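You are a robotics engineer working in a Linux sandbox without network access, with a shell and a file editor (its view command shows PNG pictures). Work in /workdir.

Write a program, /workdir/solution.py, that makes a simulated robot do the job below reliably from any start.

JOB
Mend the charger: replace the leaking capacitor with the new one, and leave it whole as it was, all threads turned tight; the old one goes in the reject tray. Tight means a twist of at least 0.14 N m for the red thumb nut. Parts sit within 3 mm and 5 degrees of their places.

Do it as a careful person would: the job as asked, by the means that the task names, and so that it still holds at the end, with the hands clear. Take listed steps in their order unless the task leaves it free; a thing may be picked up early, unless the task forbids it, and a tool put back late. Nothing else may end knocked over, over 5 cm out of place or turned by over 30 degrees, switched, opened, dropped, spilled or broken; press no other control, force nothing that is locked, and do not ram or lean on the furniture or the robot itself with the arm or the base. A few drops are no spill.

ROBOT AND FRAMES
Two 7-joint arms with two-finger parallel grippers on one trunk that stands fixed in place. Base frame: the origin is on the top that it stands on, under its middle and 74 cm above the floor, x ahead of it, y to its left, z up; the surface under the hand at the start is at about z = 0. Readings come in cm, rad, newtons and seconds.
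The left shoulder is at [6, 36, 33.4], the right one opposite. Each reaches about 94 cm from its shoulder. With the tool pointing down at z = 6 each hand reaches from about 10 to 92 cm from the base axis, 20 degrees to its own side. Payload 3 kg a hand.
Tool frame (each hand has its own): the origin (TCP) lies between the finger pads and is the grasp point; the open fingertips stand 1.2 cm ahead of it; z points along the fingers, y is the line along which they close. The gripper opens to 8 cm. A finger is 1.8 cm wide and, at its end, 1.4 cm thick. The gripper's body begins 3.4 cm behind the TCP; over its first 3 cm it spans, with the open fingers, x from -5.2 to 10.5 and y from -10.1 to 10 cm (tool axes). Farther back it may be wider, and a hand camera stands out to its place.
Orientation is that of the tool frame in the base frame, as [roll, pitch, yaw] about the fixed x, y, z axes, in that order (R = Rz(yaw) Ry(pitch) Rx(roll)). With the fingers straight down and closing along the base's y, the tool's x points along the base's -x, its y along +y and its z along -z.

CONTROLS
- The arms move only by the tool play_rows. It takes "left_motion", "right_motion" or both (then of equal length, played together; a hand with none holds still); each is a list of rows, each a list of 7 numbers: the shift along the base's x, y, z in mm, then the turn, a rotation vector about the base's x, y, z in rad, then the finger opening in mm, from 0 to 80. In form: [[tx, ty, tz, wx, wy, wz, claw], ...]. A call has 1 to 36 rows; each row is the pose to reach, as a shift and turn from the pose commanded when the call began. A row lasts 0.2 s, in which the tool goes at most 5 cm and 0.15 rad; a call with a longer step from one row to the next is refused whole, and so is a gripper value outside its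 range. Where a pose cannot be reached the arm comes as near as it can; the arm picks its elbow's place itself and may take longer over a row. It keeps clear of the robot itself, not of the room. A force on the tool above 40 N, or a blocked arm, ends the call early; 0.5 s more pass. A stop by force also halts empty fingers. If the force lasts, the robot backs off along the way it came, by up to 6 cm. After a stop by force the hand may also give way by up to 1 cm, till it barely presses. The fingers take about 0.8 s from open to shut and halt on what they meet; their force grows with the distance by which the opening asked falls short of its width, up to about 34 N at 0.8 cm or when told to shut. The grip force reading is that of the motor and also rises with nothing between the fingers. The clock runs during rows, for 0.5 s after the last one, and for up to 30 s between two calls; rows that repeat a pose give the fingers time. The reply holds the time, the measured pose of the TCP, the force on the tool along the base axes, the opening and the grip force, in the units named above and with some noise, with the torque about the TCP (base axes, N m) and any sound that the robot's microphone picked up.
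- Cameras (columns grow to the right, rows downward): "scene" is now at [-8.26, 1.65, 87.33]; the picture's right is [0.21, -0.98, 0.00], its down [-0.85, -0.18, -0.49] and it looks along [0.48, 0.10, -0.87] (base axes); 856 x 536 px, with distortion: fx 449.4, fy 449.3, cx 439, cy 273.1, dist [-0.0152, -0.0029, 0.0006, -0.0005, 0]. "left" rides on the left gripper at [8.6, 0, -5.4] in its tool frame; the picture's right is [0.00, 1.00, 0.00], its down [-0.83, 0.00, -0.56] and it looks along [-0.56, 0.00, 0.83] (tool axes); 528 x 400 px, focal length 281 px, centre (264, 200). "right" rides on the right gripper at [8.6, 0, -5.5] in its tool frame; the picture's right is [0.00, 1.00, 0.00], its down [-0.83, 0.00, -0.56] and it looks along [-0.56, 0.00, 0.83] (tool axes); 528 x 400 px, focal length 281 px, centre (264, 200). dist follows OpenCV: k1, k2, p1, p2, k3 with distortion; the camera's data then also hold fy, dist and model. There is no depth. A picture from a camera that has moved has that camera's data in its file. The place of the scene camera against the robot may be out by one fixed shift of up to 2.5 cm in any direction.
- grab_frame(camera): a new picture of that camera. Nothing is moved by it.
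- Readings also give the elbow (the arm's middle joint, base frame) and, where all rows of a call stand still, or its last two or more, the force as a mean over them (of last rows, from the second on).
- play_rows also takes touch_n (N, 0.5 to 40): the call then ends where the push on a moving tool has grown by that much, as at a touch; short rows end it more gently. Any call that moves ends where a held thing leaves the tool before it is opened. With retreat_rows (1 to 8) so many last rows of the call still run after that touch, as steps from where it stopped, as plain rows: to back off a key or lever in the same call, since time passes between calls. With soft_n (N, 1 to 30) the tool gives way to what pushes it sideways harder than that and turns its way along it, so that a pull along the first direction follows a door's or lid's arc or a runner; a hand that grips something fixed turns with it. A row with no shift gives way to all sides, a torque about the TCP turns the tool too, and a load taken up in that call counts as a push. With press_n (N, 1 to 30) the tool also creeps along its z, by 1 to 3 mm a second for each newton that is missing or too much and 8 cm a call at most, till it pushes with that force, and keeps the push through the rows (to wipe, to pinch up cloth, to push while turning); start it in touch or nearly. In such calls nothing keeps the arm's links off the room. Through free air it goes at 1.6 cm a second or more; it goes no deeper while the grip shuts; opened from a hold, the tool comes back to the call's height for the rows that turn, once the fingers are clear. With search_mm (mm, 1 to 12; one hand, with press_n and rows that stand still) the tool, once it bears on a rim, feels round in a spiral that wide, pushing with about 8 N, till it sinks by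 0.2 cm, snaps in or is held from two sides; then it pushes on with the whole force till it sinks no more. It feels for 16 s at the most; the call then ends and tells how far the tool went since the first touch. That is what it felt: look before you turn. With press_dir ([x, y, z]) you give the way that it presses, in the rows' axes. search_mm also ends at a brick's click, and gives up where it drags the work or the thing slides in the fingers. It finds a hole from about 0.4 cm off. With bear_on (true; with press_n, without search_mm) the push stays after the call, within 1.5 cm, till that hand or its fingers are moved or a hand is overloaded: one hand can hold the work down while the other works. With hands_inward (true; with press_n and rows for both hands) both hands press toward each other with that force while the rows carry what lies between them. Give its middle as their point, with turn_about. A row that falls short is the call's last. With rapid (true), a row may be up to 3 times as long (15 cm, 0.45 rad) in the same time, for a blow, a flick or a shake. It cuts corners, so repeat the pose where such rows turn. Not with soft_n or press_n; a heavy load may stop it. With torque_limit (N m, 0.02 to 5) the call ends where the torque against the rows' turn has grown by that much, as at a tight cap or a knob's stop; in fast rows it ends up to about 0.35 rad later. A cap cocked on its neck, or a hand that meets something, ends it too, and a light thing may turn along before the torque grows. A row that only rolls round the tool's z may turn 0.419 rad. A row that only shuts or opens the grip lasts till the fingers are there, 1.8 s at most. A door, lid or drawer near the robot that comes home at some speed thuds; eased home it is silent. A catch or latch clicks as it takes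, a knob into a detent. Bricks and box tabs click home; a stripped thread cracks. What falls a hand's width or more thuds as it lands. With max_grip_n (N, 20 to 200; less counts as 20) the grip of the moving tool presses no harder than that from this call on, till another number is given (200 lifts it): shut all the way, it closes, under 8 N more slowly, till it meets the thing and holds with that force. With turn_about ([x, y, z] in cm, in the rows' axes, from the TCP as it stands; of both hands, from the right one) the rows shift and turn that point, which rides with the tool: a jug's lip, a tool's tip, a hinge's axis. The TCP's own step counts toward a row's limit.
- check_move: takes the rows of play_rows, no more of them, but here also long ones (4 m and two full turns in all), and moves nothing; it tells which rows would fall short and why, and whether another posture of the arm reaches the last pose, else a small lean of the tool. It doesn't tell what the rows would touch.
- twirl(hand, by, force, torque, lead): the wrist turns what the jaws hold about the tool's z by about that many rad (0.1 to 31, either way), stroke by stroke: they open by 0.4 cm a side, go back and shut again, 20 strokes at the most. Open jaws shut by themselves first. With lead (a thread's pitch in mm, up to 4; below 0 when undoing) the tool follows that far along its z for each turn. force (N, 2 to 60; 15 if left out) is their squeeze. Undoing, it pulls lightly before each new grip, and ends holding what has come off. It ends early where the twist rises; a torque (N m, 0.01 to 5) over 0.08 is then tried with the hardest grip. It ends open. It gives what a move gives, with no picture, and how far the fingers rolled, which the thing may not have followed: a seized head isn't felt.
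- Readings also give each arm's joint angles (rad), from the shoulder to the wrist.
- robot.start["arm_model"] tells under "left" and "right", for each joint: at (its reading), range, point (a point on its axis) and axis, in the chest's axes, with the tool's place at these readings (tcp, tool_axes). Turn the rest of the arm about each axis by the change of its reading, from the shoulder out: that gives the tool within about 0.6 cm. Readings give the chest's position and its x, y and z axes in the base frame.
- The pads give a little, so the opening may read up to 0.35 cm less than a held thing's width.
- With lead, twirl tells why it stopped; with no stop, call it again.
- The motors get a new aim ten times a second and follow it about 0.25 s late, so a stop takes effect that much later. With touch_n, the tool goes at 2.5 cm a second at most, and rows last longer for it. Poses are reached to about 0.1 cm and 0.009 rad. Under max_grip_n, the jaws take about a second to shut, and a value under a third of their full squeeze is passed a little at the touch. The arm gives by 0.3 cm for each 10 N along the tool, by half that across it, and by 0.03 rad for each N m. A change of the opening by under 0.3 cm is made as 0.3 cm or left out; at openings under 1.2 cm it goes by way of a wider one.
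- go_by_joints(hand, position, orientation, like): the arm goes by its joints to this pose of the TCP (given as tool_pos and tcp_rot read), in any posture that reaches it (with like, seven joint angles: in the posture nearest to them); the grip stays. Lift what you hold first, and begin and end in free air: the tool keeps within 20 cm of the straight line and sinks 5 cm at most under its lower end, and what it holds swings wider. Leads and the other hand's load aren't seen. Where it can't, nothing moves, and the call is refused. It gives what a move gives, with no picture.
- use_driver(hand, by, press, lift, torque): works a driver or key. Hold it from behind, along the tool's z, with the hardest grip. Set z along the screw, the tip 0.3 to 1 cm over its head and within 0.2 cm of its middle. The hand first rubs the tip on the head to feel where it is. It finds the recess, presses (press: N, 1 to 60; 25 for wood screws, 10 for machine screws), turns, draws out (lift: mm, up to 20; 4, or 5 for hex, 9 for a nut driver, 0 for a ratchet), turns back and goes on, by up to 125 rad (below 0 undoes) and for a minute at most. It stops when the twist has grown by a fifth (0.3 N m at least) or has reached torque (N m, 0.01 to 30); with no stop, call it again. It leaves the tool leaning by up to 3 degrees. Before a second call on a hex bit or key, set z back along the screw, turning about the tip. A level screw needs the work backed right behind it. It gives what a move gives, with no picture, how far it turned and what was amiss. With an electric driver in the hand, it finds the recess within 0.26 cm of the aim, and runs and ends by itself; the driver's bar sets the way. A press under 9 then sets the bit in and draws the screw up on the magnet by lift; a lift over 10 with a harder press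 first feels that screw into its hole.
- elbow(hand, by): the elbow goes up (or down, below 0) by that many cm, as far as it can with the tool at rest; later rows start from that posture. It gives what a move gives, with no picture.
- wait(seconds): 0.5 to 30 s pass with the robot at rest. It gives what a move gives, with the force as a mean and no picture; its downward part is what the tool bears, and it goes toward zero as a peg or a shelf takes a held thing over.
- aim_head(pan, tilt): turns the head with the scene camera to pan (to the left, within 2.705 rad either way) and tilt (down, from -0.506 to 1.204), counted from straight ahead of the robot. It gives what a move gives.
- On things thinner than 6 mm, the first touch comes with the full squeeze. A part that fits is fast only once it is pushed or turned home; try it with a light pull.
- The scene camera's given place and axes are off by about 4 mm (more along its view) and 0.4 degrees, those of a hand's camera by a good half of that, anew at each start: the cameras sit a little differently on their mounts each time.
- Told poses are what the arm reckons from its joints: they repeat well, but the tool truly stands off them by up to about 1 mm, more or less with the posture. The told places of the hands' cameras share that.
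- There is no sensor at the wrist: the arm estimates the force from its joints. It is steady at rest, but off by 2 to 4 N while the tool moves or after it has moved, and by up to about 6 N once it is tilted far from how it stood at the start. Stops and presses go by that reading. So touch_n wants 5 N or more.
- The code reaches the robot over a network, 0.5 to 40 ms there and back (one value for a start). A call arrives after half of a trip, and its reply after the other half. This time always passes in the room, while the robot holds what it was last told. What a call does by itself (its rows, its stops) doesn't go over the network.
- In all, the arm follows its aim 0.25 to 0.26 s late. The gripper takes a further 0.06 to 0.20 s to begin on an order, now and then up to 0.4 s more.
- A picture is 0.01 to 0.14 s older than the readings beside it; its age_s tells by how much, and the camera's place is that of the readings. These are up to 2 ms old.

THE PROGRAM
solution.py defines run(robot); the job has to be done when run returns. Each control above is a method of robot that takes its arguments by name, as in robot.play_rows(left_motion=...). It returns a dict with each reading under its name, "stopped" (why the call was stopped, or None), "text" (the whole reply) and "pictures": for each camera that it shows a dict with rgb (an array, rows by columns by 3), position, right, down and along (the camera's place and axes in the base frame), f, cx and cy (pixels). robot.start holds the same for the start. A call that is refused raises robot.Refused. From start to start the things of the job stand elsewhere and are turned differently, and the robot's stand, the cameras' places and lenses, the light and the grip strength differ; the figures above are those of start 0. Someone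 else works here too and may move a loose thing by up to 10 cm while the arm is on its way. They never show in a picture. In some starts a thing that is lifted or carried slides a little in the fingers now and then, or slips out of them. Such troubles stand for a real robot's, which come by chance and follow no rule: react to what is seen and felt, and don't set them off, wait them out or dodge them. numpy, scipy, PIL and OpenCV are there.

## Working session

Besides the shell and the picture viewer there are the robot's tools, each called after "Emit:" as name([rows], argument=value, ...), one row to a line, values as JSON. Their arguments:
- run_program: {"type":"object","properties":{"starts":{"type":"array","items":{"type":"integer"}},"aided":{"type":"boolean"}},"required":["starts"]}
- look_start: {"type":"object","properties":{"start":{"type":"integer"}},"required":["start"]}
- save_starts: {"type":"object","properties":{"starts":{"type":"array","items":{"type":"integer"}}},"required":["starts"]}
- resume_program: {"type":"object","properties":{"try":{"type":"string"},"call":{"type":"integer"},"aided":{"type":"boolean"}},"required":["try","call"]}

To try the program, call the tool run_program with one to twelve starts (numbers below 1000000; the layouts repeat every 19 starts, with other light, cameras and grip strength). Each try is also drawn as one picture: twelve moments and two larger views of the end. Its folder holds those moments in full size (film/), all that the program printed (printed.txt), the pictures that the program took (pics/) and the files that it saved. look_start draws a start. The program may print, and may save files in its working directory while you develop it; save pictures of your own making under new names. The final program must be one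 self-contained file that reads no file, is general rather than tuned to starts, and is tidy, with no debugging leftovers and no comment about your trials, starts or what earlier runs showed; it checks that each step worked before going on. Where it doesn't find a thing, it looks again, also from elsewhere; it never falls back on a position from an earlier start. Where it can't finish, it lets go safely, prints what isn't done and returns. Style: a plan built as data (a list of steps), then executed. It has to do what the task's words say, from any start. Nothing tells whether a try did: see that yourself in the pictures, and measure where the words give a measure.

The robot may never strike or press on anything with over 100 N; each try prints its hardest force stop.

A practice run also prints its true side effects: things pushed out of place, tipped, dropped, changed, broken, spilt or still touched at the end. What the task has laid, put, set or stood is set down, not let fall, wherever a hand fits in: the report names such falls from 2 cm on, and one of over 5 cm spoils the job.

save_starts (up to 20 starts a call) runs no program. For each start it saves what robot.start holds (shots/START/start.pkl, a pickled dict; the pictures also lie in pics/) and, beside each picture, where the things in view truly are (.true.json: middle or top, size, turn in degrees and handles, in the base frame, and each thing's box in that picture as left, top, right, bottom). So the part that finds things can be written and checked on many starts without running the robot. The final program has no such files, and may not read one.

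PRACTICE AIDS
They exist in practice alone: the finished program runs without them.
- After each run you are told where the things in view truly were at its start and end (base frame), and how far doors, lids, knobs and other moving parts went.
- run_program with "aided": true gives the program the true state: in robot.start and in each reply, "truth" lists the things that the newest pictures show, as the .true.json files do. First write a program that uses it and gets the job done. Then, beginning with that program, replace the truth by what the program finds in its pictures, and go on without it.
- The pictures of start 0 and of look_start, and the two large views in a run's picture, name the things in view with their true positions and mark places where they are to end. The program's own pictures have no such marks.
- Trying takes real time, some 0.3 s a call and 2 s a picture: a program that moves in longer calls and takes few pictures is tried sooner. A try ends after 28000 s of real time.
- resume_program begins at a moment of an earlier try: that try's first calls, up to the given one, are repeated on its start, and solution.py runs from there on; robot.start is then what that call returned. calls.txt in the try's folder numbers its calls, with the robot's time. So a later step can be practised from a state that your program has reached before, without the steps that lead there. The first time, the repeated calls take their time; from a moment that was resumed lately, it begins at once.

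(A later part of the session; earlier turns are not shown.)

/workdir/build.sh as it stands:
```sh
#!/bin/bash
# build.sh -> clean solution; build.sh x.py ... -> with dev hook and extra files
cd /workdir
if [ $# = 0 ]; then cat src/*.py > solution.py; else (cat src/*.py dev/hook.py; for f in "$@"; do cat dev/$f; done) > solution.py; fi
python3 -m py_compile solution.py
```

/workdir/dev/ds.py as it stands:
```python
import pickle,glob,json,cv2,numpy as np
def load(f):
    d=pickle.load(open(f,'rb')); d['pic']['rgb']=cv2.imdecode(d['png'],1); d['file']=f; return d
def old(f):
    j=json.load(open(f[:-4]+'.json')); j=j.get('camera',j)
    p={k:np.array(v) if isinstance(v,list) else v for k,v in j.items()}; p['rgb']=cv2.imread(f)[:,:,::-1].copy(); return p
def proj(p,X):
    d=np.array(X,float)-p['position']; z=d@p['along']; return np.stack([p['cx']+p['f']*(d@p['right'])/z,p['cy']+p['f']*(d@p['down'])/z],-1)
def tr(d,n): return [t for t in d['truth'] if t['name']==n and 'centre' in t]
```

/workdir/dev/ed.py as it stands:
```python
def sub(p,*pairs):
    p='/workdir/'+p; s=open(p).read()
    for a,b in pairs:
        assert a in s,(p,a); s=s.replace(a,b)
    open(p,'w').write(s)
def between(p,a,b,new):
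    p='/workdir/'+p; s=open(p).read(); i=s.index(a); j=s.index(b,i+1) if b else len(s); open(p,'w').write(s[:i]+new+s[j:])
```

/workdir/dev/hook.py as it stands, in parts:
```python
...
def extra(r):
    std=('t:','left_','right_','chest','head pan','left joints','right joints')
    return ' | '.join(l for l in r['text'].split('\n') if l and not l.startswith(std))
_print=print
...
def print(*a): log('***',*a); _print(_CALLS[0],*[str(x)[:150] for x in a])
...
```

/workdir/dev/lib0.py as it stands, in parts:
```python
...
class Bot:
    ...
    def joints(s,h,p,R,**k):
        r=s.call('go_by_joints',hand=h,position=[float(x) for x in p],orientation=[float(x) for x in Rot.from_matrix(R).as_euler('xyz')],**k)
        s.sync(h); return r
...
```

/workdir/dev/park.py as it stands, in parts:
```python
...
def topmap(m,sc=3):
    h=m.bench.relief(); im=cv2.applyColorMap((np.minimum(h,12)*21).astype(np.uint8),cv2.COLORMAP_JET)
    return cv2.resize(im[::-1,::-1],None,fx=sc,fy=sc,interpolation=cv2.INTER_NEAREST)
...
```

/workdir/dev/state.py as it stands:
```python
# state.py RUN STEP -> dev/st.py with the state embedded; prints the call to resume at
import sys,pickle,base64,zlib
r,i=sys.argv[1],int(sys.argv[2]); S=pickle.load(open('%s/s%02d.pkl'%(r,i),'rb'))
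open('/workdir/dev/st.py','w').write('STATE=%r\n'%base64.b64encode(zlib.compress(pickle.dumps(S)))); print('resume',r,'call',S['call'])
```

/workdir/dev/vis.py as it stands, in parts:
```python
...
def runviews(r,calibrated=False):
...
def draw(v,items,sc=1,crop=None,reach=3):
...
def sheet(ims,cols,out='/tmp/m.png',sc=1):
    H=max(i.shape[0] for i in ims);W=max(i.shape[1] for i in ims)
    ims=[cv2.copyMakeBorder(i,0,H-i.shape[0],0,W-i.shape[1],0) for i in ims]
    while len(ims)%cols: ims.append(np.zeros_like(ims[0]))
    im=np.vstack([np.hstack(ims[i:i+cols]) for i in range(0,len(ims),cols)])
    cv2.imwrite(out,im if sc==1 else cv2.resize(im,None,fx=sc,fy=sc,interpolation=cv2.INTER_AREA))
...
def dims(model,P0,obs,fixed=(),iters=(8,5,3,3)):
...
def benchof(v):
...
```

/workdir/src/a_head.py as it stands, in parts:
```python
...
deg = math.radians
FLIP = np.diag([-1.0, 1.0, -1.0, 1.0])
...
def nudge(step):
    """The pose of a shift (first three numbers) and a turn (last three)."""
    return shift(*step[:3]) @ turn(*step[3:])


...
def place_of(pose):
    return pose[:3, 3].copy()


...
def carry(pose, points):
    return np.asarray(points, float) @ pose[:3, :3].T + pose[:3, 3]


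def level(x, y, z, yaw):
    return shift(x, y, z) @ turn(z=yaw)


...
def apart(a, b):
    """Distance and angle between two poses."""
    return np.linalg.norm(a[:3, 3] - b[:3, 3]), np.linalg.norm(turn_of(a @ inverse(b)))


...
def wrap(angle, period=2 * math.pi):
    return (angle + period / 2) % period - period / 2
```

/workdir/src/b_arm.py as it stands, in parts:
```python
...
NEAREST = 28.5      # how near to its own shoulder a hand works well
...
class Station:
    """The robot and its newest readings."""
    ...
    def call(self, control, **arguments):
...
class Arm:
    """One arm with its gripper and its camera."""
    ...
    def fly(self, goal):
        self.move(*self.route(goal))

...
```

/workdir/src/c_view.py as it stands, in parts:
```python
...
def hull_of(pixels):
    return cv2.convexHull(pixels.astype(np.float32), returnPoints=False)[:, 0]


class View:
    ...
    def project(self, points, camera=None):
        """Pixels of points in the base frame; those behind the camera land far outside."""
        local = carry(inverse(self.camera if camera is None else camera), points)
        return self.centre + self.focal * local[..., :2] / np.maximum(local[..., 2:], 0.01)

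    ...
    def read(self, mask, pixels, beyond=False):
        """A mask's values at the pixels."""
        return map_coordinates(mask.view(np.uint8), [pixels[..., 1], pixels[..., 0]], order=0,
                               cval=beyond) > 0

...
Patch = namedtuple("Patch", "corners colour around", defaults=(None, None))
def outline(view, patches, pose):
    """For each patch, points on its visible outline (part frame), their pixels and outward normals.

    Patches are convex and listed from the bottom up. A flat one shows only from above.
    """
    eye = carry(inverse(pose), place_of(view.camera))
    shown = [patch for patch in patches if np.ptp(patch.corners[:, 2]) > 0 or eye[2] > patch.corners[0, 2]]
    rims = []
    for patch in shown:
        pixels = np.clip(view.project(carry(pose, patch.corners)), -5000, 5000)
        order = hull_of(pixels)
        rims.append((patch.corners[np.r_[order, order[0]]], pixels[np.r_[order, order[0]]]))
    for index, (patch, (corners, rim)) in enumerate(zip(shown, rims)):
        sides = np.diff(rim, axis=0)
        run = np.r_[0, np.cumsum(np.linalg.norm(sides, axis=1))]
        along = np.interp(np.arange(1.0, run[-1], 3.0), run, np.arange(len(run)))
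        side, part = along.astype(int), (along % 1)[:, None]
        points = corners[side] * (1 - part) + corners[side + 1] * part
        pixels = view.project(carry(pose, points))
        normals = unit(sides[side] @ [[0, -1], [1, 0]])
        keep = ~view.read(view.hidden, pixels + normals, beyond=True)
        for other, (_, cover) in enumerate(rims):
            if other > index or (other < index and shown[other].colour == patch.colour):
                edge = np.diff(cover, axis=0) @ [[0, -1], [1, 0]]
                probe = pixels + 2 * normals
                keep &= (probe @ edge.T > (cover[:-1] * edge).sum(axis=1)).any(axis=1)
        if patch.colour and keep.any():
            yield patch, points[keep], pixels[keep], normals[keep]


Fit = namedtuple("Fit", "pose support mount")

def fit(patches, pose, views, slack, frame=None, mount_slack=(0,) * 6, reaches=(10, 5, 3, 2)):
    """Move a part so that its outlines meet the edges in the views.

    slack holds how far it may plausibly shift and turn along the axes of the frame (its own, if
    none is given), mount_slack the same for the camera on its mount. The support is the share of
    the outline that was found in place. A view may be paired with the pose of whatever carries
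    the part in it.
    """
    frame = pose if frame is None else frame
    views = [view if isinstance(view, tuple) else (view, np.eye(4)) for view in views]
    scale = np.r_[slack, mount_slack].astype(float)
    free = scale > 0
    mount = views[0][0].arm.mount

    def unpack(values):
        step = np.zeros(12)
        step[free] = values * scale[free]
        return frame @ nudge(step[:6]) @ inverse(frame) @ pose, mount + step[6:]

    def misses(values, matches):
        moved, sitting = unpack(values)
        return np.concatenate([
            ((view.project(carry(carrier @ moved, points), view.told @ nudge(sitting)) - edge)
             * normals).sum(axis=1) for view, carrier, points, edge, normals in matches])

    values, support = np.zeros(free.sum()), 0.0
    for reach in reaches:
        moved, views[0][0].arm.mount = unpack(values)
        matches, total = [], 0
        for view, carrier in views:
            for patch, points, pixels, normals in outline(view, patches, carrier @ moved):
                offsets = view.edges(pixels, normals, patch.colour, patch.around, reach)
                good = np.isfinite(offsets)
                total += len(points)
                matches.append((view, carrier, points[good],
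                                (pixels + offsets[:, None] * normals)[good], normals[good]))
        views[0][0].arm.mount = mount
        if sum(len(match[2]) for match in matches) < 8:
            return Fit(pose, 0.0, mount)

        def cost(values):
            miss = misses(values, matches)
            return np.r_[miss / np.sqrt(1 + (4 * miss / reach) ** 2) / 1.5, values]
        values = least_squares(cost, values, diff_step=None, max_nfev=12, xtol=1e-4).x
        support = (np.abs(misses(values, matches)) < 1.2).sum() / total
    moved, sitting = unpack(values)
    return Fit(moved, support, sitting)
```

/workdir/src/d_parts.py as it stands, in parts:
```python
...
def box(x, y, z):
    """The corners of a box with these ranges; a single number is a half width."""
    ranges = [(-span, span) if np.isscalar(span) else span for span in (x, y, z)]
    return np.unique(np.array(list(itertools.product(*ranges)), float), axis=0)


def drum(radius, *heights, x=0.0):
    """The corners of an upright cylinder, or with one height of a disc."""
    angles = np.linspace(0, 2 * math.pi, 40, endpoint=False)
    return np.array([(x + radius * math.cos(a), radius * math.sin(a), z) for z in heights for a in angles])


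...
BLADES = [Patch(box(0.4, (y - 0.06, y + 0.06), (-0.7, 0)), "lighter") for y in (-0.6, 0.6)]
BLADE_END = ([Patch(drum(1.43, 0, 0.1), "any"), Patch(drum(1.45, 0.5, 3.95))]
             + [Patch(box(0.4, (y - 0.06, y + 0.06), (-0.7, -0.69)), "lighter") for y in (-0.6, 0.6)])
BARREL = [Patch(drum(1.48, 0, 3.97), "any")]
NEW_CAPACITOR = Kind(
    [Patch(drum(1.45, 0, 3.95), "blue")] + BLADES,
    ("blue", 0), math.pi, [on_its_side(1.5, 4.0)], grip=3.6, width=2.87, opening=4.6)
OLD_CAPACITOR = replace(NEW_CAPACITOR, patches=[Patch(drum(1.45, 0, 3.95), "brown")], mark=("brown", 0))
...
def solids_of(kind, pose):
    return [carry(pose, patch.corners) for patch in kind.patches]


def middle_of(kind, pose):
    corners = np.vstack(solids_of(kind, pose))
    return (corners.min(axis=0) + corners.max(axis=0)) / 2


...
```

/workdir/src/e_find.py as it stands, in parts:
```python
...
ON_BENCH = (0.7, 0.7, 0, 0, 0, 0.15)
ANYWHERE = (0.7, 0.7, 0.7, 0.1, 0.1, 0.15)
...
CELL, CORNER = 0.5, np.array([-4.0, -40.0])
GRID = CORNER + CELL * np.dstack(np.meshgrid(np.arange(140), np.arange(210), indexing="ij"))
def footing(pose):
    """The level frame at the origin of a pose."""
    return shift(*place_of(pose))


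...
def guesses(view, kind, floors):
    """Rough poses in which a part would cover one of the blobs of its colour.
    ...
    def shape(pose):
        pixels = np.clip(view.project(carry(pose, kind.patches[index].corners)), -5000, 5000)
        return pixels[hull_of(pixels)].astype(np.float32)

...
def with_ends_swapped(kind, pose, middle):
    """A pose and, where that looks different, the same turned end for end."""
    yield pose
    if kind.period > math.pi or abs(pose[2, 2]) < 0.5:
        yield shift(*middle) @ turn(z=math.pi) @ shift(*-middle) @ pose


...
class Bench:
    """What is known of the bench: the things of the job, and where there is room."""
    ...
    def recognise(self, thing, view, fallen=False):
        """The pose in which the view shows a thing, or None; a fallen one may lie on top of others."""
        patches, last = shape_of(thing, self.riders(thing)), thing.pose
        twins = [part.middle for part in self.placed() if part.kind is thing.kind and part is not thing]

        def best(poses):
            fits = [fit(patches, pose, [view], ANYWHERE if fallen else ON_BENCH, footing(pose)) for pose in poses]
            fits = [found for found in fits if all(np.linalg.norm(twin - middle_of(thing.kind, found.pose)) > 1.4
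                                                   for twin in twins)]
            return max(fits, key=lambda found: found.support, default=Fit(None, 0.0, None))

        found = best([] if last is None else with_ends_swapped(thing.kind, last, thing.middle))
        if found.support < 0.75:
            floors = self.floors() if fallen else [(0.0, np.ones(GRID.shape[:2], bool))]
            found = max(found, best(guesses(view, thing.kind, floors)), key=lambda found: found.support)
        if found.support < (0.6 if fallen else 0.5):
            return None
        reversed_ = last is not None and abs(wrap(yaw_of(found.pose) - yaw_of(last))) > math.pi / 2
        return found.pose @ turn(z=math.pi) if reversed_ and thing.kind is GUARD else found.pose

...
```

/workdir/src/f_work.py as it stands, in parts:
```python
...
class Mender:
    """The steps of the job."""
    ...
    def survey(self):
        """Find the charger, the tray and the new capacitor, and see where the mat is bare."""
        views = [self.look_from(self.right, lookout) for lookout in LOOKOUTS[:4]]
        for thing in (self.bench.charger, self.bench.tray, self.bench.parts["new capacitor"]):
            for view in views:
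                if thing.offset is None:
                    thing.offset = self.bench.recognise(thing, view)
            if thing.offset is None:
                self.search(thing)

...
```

```bash
cd /workdir && cat > dev/jl.py <<'E'
import sys,re,numpy as np
last=None
for l in open(sys.argv[1]+'/joints.txt'):
    n=int(l.split()[0])
    if not int(sys.argv[2])<=n<=int(sys.argv[3]): continue
    g=[np.array(x.split(),float) for x in re.findall(r'\[([^\]]*)\]',l)]; k=2 if len(sys.argv)>4 else 0
    p,q=g[k],g[k+1]
    if last is None or np.abs(p-last[0]).max()>6 or np.abs(q-last[1]).max()>.35:
        print('%d%s (%d,%d,%d) %.1f %.1f %.1f|%.1f;'%(n,l.split()[1][0],*p,*q[:3],q[6]),end=' '); last=p,q
print()
E
python3 dev/jl.py runs/024_start2 0 225; echo; python3 dev/jl.py runs/024_start13 0 120; grep -h "share" runs/024_start*/log.txt; grep -n "share_out" dev/hook.py | cut -c1-80
```

```text
1p (60,-17,37) 0.2 0.1 0.1|0.3; 13p (26,-1,31) 0.7 -0.2 0.5|-0.4; 15p (30,25,29) 0.8 0.5 0.5|-0.2; 17p (31,12,28) 0.5 0.0 0.7|-1.9; 19p (28,-10,28) 0.6 -0.7 0.3|-2.3; 21p (33,15,18) 0.7 0.3 0.4|-2.7; 23p (31,15,21) 0.7 0.2 0.4|-2.0; 25p (33,15,18) 0.8 0.3 0.3|-1.2; 27p (34,16,21) 1.0 0.3 0.1|0.3; 29p (34,15,18) 1.1 0.3 -0.0|1.0; 31p (33,13,18) 0.9 0.2 0.2|-0.5; 47t (33,9,12) -0.0 0.6 1.0|-3.5; 48p (33,9,12) 0.6 0.3 0.4|-0.4; 49t (33,9,12) -0.1 0.6 1.1|-3.5; 50p (33,9,12) 0.5 0.3 0.5|-0.3; 51t (33,9,13) -0.1 0.6 1.1|-3.5; 64p (35,-13,18) -1.6 0.4 2.2|-1.1; 66p (35,-13,6) -1.6 -0.3 2.4|-1.9; 67p (35,-13,3) -1.7 -0.4 2.6|-2.2; 72p (44,-22,30) -0.7 -0.7 0.9|-1.2; 73g (44,-22,30) 0.4 -0.4 -0.0|-0.7; 74p (36,10,18) 0.7 0.2 0.3|-0.5; 77p (33,21,14) 0.8 0.5 0.3|-0.3; 81t (33,21,12) 0.3 0.8 1.0|-3.4; 82p (33,21,12) 0.8 0.6 0.4|-0.3; 83t (33,21,12) 0.3 0.8 1.0|-3.4; 84p (33,21,12) 0.7 0.6 0.4|-0.2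; 85t (33,21,13) 0.3 0.8 1.0|-3.4; 104p (30,-1,18) -0.0 -0.2 1.0|-1.3; 106p (30,-1,6) 0.2 0.4 0.7|-0.6; 112p (36,10,18) 0.1 0.4 0.9|-0.3; 116p (33,15,11) 0.3 0.6 0.7|-0.1; 121p (33,15,18) 0.2 0.5 0.9|-0.2; 126p (28,32,18) 0.7 0.8 0.8|0.5; 128p (28,32,6) 0.7 1.1 0.8|0.6; 134p (36,10,18) -0.2 0.6 1.2|-0.1; 138p (33,9,10) -0.0 0.7 1.0|0.1; 142p (33,9,18) -0.2 0.5 1.3|-0.0; 144p (27,-14,18) -1.4 0.8 2.0|-0.1; 146p (27,-14,8) -1.0 0.1 1.6|-0.3; 148p (27,-14,18) -1.5 0.7 2.2|-0.2; 154p (27,-14,7) -1.3 -0.1 2.2|-0.9; 155p (27,-14,3) -1.6 -0.3 2.7|-1.6; 158p (27,-14,6) -1.2 -0.2 2.3|-1.4; 161p (27,-14,9) -0.3 -0.2 1.4|-1.2; 162p (27,-14,18) 0.1 -0.7 0.9|-1.3; 166p (36,10,18) -1.1 -0.5 2.0|-1.0; 169p (33,21,12) -1.2 -0.8 2.3|-0.9; 178p (33,-18,18) -0.1 -0.6 0.9|-1.4; 180p (33,-18,7) -0.4 0.1 0.8|-0.6; 181p (33,-18,3) -0.1 0.3 0.4|-0.2; 186p (36,10,18) -1.1 -0.4 2.1|-1.0; 189p (33,15,11) -1.2 -0.6 2.3|-1.0; 194p (33,15,18) -1.1 -0.5 2.1|-0.9; 196p (39,33,18) -1.6 -1.0 2.4|-0.7; 198p (39,33,6) -1.6 -1.2 2.4|-0.7; 204p (44,-22,30) -0.5 -0.6 0.8|-1.0; 205g (44,-22,30) 0.4 -0.4 -0.0|-0.7; 206p (36,10,18) 0.7 0.2 0.3|-0.5; 209p (33,15,9) 0.9 0.5 0.2|0.3; 214p (33,15,18) 0.8 0.3 0.3|0.2; 216p (42,-5,18) 0.5 0.0 0.2|-0.8; 219p (42,-3,8) 0.6 0.4 0.1|0.4; 225p (25,-5,18) 0.8 -0.3 0.3|-0.7; 

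1p (48,7,40) 0.7 0.1 0.1|0.8; 7p (26,-1,31) 0.9 -0.2 0.3|-0.4; 9p (30,25,29) 1.0 0.4 0.3|-0.3; 11p (31,12,28) 0.7 0.0 0.4|-1.9; 13p (28,-10,28) 0.8 -0.7 0.2|-2.2; 15p (28,25,18) 0.9 0.5 0.3|-2.6; 17p (27,25,21) 1.0 0.4 0.2|-1.8; 19p (28,25,18) 1.1 0.5 0.1|-1.1; 21p (29,26,21) 1.4 0.5 -0.2|0.4; 23p (29,25,18) 1.5 0.5 -0.3|1.0; 25p (28,23,18) 1.2 0.4 -0.0|-0.4; 44t (28,19,12) 0.3 0.7 0.9|-3.4; 45p (28,19,12) 0.8 0.5 0.4|-0.2; 46t (28,19,12) 0.2 0.8 1.0|-3.3; 47p (28,19,12) 0.8 0.5 0.4|-0.2; 48t (28,19,13) 0.2 0.8 1.0|-3.3; 61p (36,-6,18) -1.2 0.3 1.9|-2.1; 63p (36,-6,6) -1.5 -0.4 2.4|-2.9; 69p (44,-22,30) -2.0 0.5 2.4|-0.4; 70g (44,-22,30) 0.4 -0.4 -0.0|-0.7; 71p (31,20,18) 0.8 0.4 0.4|-0.3; 74p (28,31,14) 0.8 0.8 0.6|-0.0; 79t (28,31,12) 0.5 1.2 1.2|-3.3; 80p (28,31,12) 0.7 0.9 0.8|0.1; 81t (28,31,12) 0.4 1.2 1.2|-3.2; 82p (28,31,12) 0.6 0.9 0.8|0.1; 83t (28,31,13) 0.4 1.3 1.4|-3.2; 87p (21,-8,18) -1.0 1.0 1.9|-0.3; 89p (21,-8,6) -0.0 0.2 0.8|-0.3; 90p (21,-8,2) 0.2 0.4 0.6|-0.0; 95p (31,20,18) 0.3 0.6 0.9|-0.1; 99p (28,25,11) 0.5 0.8 0.8|0.1; 104p (28,25,18) 0.5 0.7 0.9|0.0; 113p (28,25,27) 0.4 0.6 1.0|-0.0; 
50:after('share_out_the_mat',lambda m,r:str({n[:8]:p.parking is not None and (*p
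```

```bash
cd /workdir && cat > dev/d6.py <<'E'
def run(robot):
    st=Station(robot); robot.start['arm_model']=_pk.loads(__import__('zlib').decompress(_b64.b64decode(STATE)))['arm_model']
    R=Arm(st,'right',18,None,None); L=Arm(st,'left',28,None,None); R.opening=R.gap-.9
    def show(a,w,r=None): _print(w,'t%.1f'%st.readings['t'],place_of(a.pose).round(1),a.read('joint angles').round(1),a.read('elbow').round(),extra(r)[:150] if r else '')
    def el(a,by=30):
        try: show(a,'elbow',st.call('elbow',hand=a.side,by=by))
        except Trouble as e: _print(e)
    show(R,'0'); el(R); el(R)
    R.fly(level(27,-14,18,deg(90))@FLIP); show(R,'near'); el(R)
    R.fly(level(27,-14,8,deg(90))@FLIP); show(R,'low'); el(R)
    R.fly(level(28,36,18,deg(90))@FLIP); show(R,'far'); el(R)
    show(L,'L'); el(L); el(L); el(L)
    L.fly(level(38,0,28,deg(-60))@FLIP) if 0 else None
E
python3 dev/state.py runs/024_start2 6; ./build.sh st.py d6.py; python3 - <<'E'
import glob,json
for s in range(19):
    try:
        t=json.load(open(glob.glob('/workdir/shots/%d/**/*scene.true.json'%s,recursive=True)[0]))
        t=t if isinstance(t,list) else t.get('things',t)
        print(s,[x.get('centre',x.get('middle'))[:2] for x in t if x['name'] in('charger','new capacitor')],end='; ')
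    except Exception as e: print(s,repr(e)[:40],end='; ')
E
```

```text
resume runs/024_start2 call 132
0 [[24.1, 18.1], [36.0, 15.0]]; 1 [[12.3, 9.3], [26.0, 15.0]]; 2 [[25.0, -8.4], [36.0, 15.0]]; 3 [[12.1, 14.3], [26.0, 15.0]]; 4 [[15.2, -2.1]]; 5 [[12.5, -9.7], [26.0, 15.0]]; 6 [[26.6, 30.3], [31.0, 15.0]]; 7 [[18.4, 9.8], [36.0, 15.0]]; 8 [[11.7, 13.9], [31.0, 20.0]]; 9 [[20.3, 21.4], [36.0, 25.0]]; 10 [[17.9, 13.3], [31.0, 15.0]]; 11 [[11.5, 0.7], [36.0, 15.0]]; 12 [[23.8, 24.5], [36.0, 20.0]]; 13 [[36.6, 43.4], [31.0, 25.0]]; 14 [[17.6, -0.6], [36.0, 15.0]]; 15 [[22.9, 23.0], [36.0, 15.0]]; 16 [[11.3, 17.3], [26.0, 20.0]]; 17 [[24.1, -9.1], [36.0, 15.0]]; 18 [[28.3, -4.9], [36.0, 20.0]]; 
```

Emit:
resume_program(try="runs/024_start2", call=142, aided=true)

```text
start 2: the program crashed; ended at 509 s after 7 calls; force stops 0; side effects: power sleeve is still touched; picture: runs/025_start2/film.png
truly, at the start (base frame, cm): regulator board middle [32.8, 15.0, 7.9], turned -90.0 degrees; slotted guard middle [32.8, 15.0, 9.5], turned -90.0 degrees; new capacitor middle [25.0, -8.4, 1.5], turned 135.0 degrees; red thumb nut middle [32.8, 20.8, 10.9], turned -90.0 degrees; red thumb nut middle [32.8, 9.2, 10.9], turned -90.0 degrees; leaking capacitor middle [32.8, 15.0, 4.2], turned -90.0 degrees; reject tray top [41.8, -3.3, 0.4], turned 97.0 degrees; charger middle [36.0, 15.0, 5.6], turned -90.0 degrees; charger leaflet middle [59.4, 10.4, 13.3], turned -90.0 degrees; wiring chart middle [64.9, -48.0, 13.3], turned -90.0 degrees; reject tray middle [41.8, -3.3, 1.4], turned -83.0 degrees; red plug middle [36.3, -26.2, 0.7], turned -20.0 degrees
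truly, at the end (base frame, cm): regulator board middle [32.7, 15.0, 7.9], turned -90.0 degrees; spacer sleeve middle [32.7, 20.8, 8.5], turned -90.0 degrees; spacer sleeve middle [27.8, 24.8, 16.7], turned -94.0 degrees; slotted guard middle [28.0, 32.0, 0.8], turned -120.0 degrees; new capacitor middle [25.0, -8.4, 1.5], turned 135.0 degrees; red thumb nut middle [30.0, -1.2, 0.7], turned 160.0 degrees; red thumb nut middle [34.8, -13.1, 0.7], turned 98.0 degrees; charger middle [35.9, 15.0, 5.6], turned -90.0 degrees; capacitor holder middle [19.2, 8.4, 0.6], turned -92.0 degrees; charger leaflet middle [59.4, 10.4, 13.3], turned -90.0 degrees; reject tray middle [41.8, -3.3, 1.4], turned -83.0 degrees
0 t498.2 [ 27.1 -14.   18.1] [-1.4  0.8  2.   2.9 -1.   1.  -0.1] [ 16. -56.  57.] 
elbow t499.9 [ 27.  -14.   18.1] [-2.1  0.5  2.8  3.  -0.3  0.6 -0.6] [  4. -45.  65.] right hand out of reach, approached as far as the arm can: row 1
elbow t500.8 [ 27.1 -14.   18.1] [-2.1  0.5  2.8  3.  -0.3  0.6 -0.6] [  4. -45.  65.] right hand out of reach, approached as far as the arm can: row 1
near t501.7 [ 27. -14.  18.] [-2.1  0.5  2.8  3.  -0.3  0.6 -0.6] [  4. -45.  65.] 
elbow t502.6 [ 27. -14.  18.] [-2.1  0.5  2.8  3.  -0.3  0.6 -0.6] [  4. -45.  65.] right hand out of reach, approached as far as the arm can: row 1
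low t504.3 [ 27. -14.   8.] [-1.6  0.   2.4  3.  -0.2  0.2 -0.6] [ 12. -32.  65.] 
elbow t505.2 [ 27. -14.   8.] [-1.6  0.   2.4  3.  -0.2  0.2 -0.6] [ 12. -32.  65.] right hand out of reach, approached as far as the arm can: row 1
Traceback (most recent call last):
  File "solution.py", line 1383, in run
    R.fly(level(28,36,18,deg(90))@FLIP); show(R,'far'); el(R)
    ~~~~~^^^^^^^^^^^^^^^^^^^^^^^^^^^^^^
  File "solution.py", line 230, in fly
    self.move(*self.route(goal))
    ~~~~~~~~~^^^^^^^^^^^^^^^^^^^
  File "solution.py", line 212, in move
    raise Trouble(f"the {self.side} hand cannot reach {place_of(batch[-1]).round()}")
<run_path>.Trouble: the right hand cannot reach [28. 36. 18.]
```

```bash
cd /workdir
cat > /tmp/t.py <<'E'
__name__='x'
exec(open('/workdir/dev/park.py').read())
def restored(r,step,upto=0):
    S=pickle.load(open('%s/s%02d.pkl'%(r,step),'rb'))['state']; m=Mender(Rb); b=m.bench
    th={'charger':b.charger,'reject tray':b.tray,**b.parts}; by={**th,'left':m.left,'right':m.right,None:None}
    for k,(c,o) in S['things'].items(): th[k].carrier,th[k].offset,th[k].parking=by[c],o,S['parking'][k]
    b.heights=S['heights'].astype(np.float32); return m
def pmap(m,sc=4):
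    im=topmap(m,sc); H,W=im.shape[:2]
    px=lambda p:(np.array([W,H])-((p[:,:2]-CORNER)/CELL+.5)[:,::-1]*sc).astype(np.int32)
    for p in m.bench.parts.values():
        if p.parking is not None:
            s=np.vstack(solids_of(p.kind,p.parking)); cv2.polylines(im,[px(s[hull_of(s[:,:2])])],True,(255,255,255),1)
    for c,r in(((6,-36),NEAREST),((6,-36),80),((6,36),17)): cv2.circle(im,px(np.array([c]))[0].tolist(),int(r/CELL*sc),(0,255,0),1)
    return im[int(10*sc):,int(10*sc):-int(20*sc)]
E
cp /tmp/t.py dev/maps.py; cat >> /tmp/t.py <<'E'
ims=[pmap(restored('runs/024_start13',3),3),pmap(restored('runs/022_start16',3),3)]
vs=[v for v in runviews('runs/024_start0',True) if v.d['step']==10 and 'pick_up' in v.d['tag']]
for v in vs:
    b=benchof(v); p=b.parts['new capacitor']; e=p.pose
    for q in with_ends_swapped(p.kind,e,p.middle):
        f=fit(p.kind.patches,q,[v],ON_BENCH,footing(q)); print(v.d['side'],'%.2f'%f.support,apart(f.pose,e))
    ims.append(draw(v,[(p.kind.patches,e)],sc=2,crop=(300,380)))
sheet(ims,2)
E
python3 /tmp/t.py
```

```text
right 0.43 (np.float64(0.04832096823663878), np.float64(0.00839013621801278))
right 0.42 (np.float64(3.978304953001805), np.float64(3.1338292195105333))
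right 0.42 (np.float64(0.08562111616271909), np.float64(0.0316020696606291))
right 0.47 (np.float64(3.987812511054924), np.float64(3.1252773804584337))
```

View /tmp/m.png

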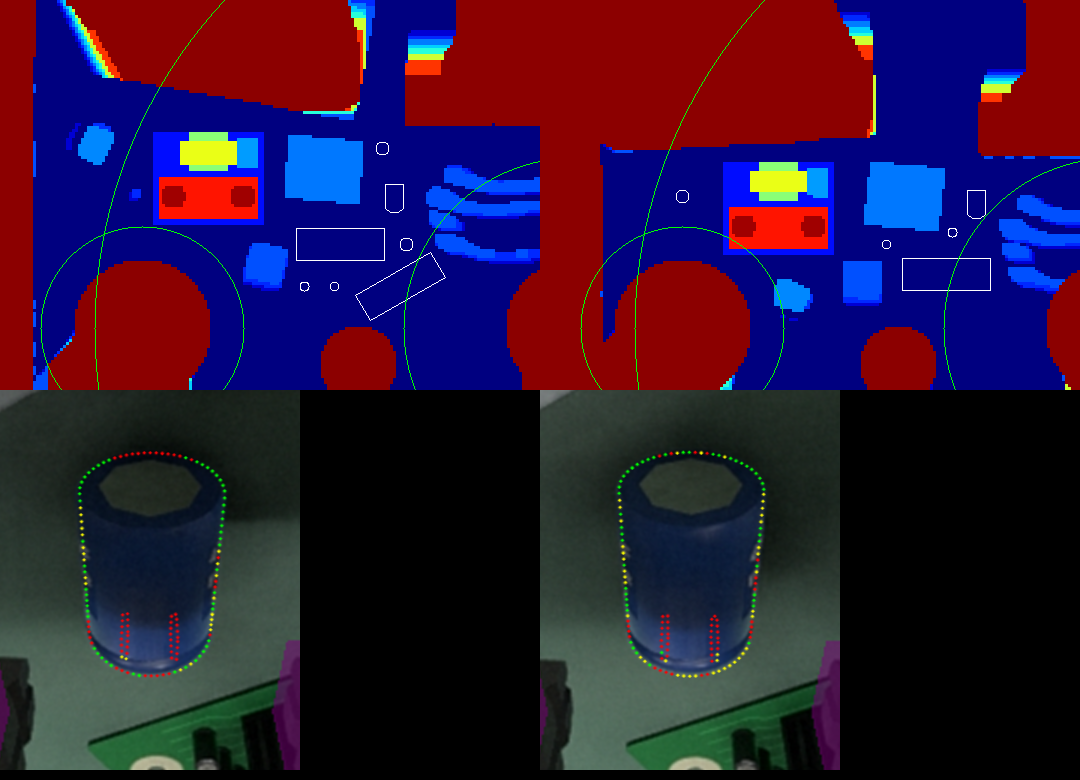

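```bash
cd /workdir && python3 - <<'E'
exec(open('/workdir/dev/ed.py').read())
sub('src/c_view.py',('''    rims = []
''','''    if eye[2] < 0:
        shown.reverse()
    rims = []
'''),
('Fit = namedtuple("Fit", "pose support mount")','Fit = namedtuple("Fit", "pose support merit mount", defaults=(0.0, 0.0, None))'),
('''    the outline that was found in place. A view may be paired with the pose of whatever carries
    the part in it.
''','''    the outline that was found in place; the merit also grows with that outline's length.
'''),
('''    views = [view if isinstance(view, tuple) else (view, np.eye(4)) for view in views]
''',''),
('    mount = views[0][0].arm.mount\n','    arm = views[0].arm\n    mount = arm.mount\n'),
('''            ((view.project(carry(carrier @ moved, points), view.told @ nudge(sitting)) - edge)
             * normals).sum(axis=1) for view, carrier, points, edge, normals in matches])''',
'''            ((view.project(carry(moved, points), view.told @ nudge(sitting)) - edge) * normals).sum(axis=1)
            for view, points, edge, normals in matches])'''),
('moved, views[0][0].arm.mount = unpack(values)','moved, arm.mount = unpack(values)'),
('for view, carrier in views:','for view in views:'),('carrier @ moved):','moved):'),
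('''                matches.append((view, carrier, points[good],
                                (pixels + offsets[:, None] * normals)[good], normals[good]))
        views[0][0].arm.mount = mount
        if sum(len(match[2]) for match in matches) < 8:
            return Fit(pose, 0.0, mount)''','''                matches.append((view, points[good], (pixels + offsets[:, None] * normals)[good], normals[good]))
        arm.mount = mount
        if sum(len(match[1]) for match in matches) < 8:
            return Fit(pose)'''),
('return Fit(moved, support, sitting)','return Fit(moved, support, (support - 0.25) * total, sitting)'),
('values, diff_step=None, max_nfev','values, max_nfev'))
between('src/d_parts.py','BLADE_END = ','BARREL =','''BLADE_END = ([Patch(box(0.4, (y - 0.06, y + 0.06), (-0.7, -0.69)), "lighter") for y in (-0.6, 0.6)]
             + [Patch(drum(1.45, 0.5, 3.95)), Patch(drum(1.43, 0, 0.1), "any")])
''')
sub('src/d_parts.py',('''    [Patch(drum(1.45, 0, 3.95), "blue")] + BLADES,
    ("blue", 0)''','''    BLADES + [Patch(drum(1.48, 0, 3.97), "blue")],
    ("blue", 2)'''))
between('src/e_find.py','        def best(poses):','        reversed_ =','''        def best(poses, least):
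            fits = [fit(patches, pose, [view], ANYWHERE if fallen else ON_BENCH, footing(pose)) for pose in poses]
            fits = [found for found in fits if found.support >= least
                    and all(np.linalg.norm(twin - middle_of(thing.kind, found.pose)) > 1.4 for twin in twins)]
            return max(fits, key=lambda found: found.merit, default=Fit(None))

        least = 0.6 if fallen else 0.5
        found = best([] if last is None else with_ends_swapped(thing.kind, last, thing.middle), least)
        if found.support < 0.75:
            floors = self.floors() if fallen else [(0.0, np.ones(GRID.shape[:2], bool))]
            found = max(found, best(guesses(view, thing.kind, floors), least), key=lambda found: found.merit)
        if found.pose is None:
            return None
''')
E
cat > /tmp/t.py <<'E'
exec(open('dev/vis.py').read())
obs=[];n=0;bad=0;sup=[]
for r in sorted(glob.glob('runs/02[24]_*'))+sorted(glob.glob('runs/018*')):
    for v in runviews(r,True):
        t=[t for t in v.d['truth'] or [] if t['name']=='new capacitor' and 'centre' in t and t['centre'][2]<2]
        if not t or v.gap<3 and v.tool[2,3]<3: continue
        c=np.array(t[0]['centre']); px=v.project(c); d=np.linalg.norm(c-place_of(v.camera))
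        if not(40<px[0]<490 and 40<px[1]<360) or v.read(v.hidden,px[None])[0] or d>32: continue
        b=Bench(); p=b.recognise(b.parts['new capacitor'],v)
        if p is None: sup.append('%s/%d d%.0f none'%(r[-8:],v.d['call'],d)); continue
        f=fit(NEW_CAPACITOR.patches,p,[v],ON_BENCH,footing(p)); yaw=math.degrees(math.atan2(p[1,2],p[0,2])); e=wrap(deg(yaw-t[0]['yaw']))
        n+=1
        if abs(e)>.3 and abs(abs(e)-math.pi)>.3 or abs(e)<.3: sup.append('%s/%d d%.0f s%.2f e%.0f'%(r[-8:],v.d['call'],d,f.support,math.degrees(e)))
        else: obs.append([[v],f.pose,np.array([.01,.5,.5,.1,0,0]),d,f.support])
print(n,len(obs),sup); print(np.percentile([o[4] for o in obs],[0,10,50,90]))
o=[x[:3] for x in obs if x[3]<26]
dims(lambda P:[Patch(drum(P.r,0,P.h),'blue')],dict(r=1.48,h=3.97),o,iters=(4,3,3))
E
python3 /tmp/t.py
```

```text
Traceback (most recent call last):
  File "/tmp/t.py", line 13, in <module>
    if abs(e)>.3 and abs(abs(e)-math.pi)>.3 or abs(e)<.3: sup.append('%s/%d d%.0f s%.2f e%.0f'%(r[-8:],v.d['call'],d,f.support,math.degrees(e)))
                                                                                                       ~~~^^^^^^^^
KeyError: 'call'
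```

```bash
cd /workdir && sed -i "s/v.d\['call'\]/v.d.get('call',0)/g" /tmp/t.py && python3 /tmp/t.py
```

```text
73 65 ['2_start0/12 d26 none', '2_start0/14 d29 none', '2_start0/16 d28 none', '2_start0/18 d26 none', '2_start0/62 d30 none', '_start16/32 d28 none', '2_start2/207 d13 none', '2_start3/192 d13 none', '2_start9/34 d29 none', '2_start9/70 d29 none', '2_start9/106 d29 none', '4_start0/22 d26 none', '4_start0/24 d29 none', '4_start0/26 d28 none', '4_start0/28 d26 none', '4_start0/73 d30 none', '4_start0/115 d30 none', '4_start0/215 d13 none', '4_start2/233 d14 s0.73 e89', '4_start2/250 d22 s0.59 e93', '4_start2/253 d22 s0.60 e91', '4_start2/256 d22 s0.60 e93', '_start10/0 d27 s0.52 e-4', '_start10/0 d30 none', '_start10/0 d27 none', '_start16/0 d31 s0.55 e3', '_start16/0 d27 s0.59 e2', '8_start3/0 d27 s0.58 e-0', '8_start6/0 d31 none', '8_start7/0 d31 none']
[0.49 0.53 0.63 0.73]
rms 0.37 {'r': 1.448, 'h': 3.895}
```

```bash
cd /workdir && sed -i 's/Patch(drum(1.48, 0, 3.97), "blue")/Patch(drum(1.46, 0, 3.92), "blue")/' src/d_parts.py && cat > /tmp/t2.py <<'E'
exec(open('dev/vis.py').read())
ims=[]
for r,c in (('022_start0',12),('022_start2',207),('022_start3',192),('022_start9',34),('024_start0',215),('024_start2',253),('022_start16',32),('024_start0',73)):
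    v=[v for v in runviews('runs/'+r,True) if v.d['call']==c][0]
    fs=[fit(NEW_CAPACITOR.patches,p,[v],ON_BENCH,footing(p)) for p in guesses(v,NEW_CAPACITOR,[(0.0,np.ones(GRID.shape[:2],bool))])]
    print(r,c,['%.2f/%.0f'%(f.support,f.merit) for f in fs])
    t=[t for t in v.d['truth'] if t['name']=='new capacitor'][0]
    p=max(fs,key=lambda f:f.merit).pose if fs else level(*t['centre'][:2],0,deg(t['yaw']+180))@NEW_CAPACITOR.rests[0]
    sc=2 if c in(207,192,215) else 4
    ims.append(draw(v,[(NEW_CAPACITOR.patches,p)],sc=sc,crop=(300,300)))
sheet(ims,4)
E
python3 /tmp/t2.py
```

```text
022_start0 12 ['0.20/-3', '0.21/-3']
022_start2 207 ['0.41/15', '0.53/37']
022_start3 192 ['0.42/23', '0.49/24']
022_start9 34 ['0.51/21', '0.62/26']
024_start0 215 ['0.40/21', '0.54/31']
024_start2 253 ['0.66/34', '0.66/29']
022_start16 32 ['0.66/32', '0.57/22']
024_start0 73 ['0.37/8', '0.48/12']
```

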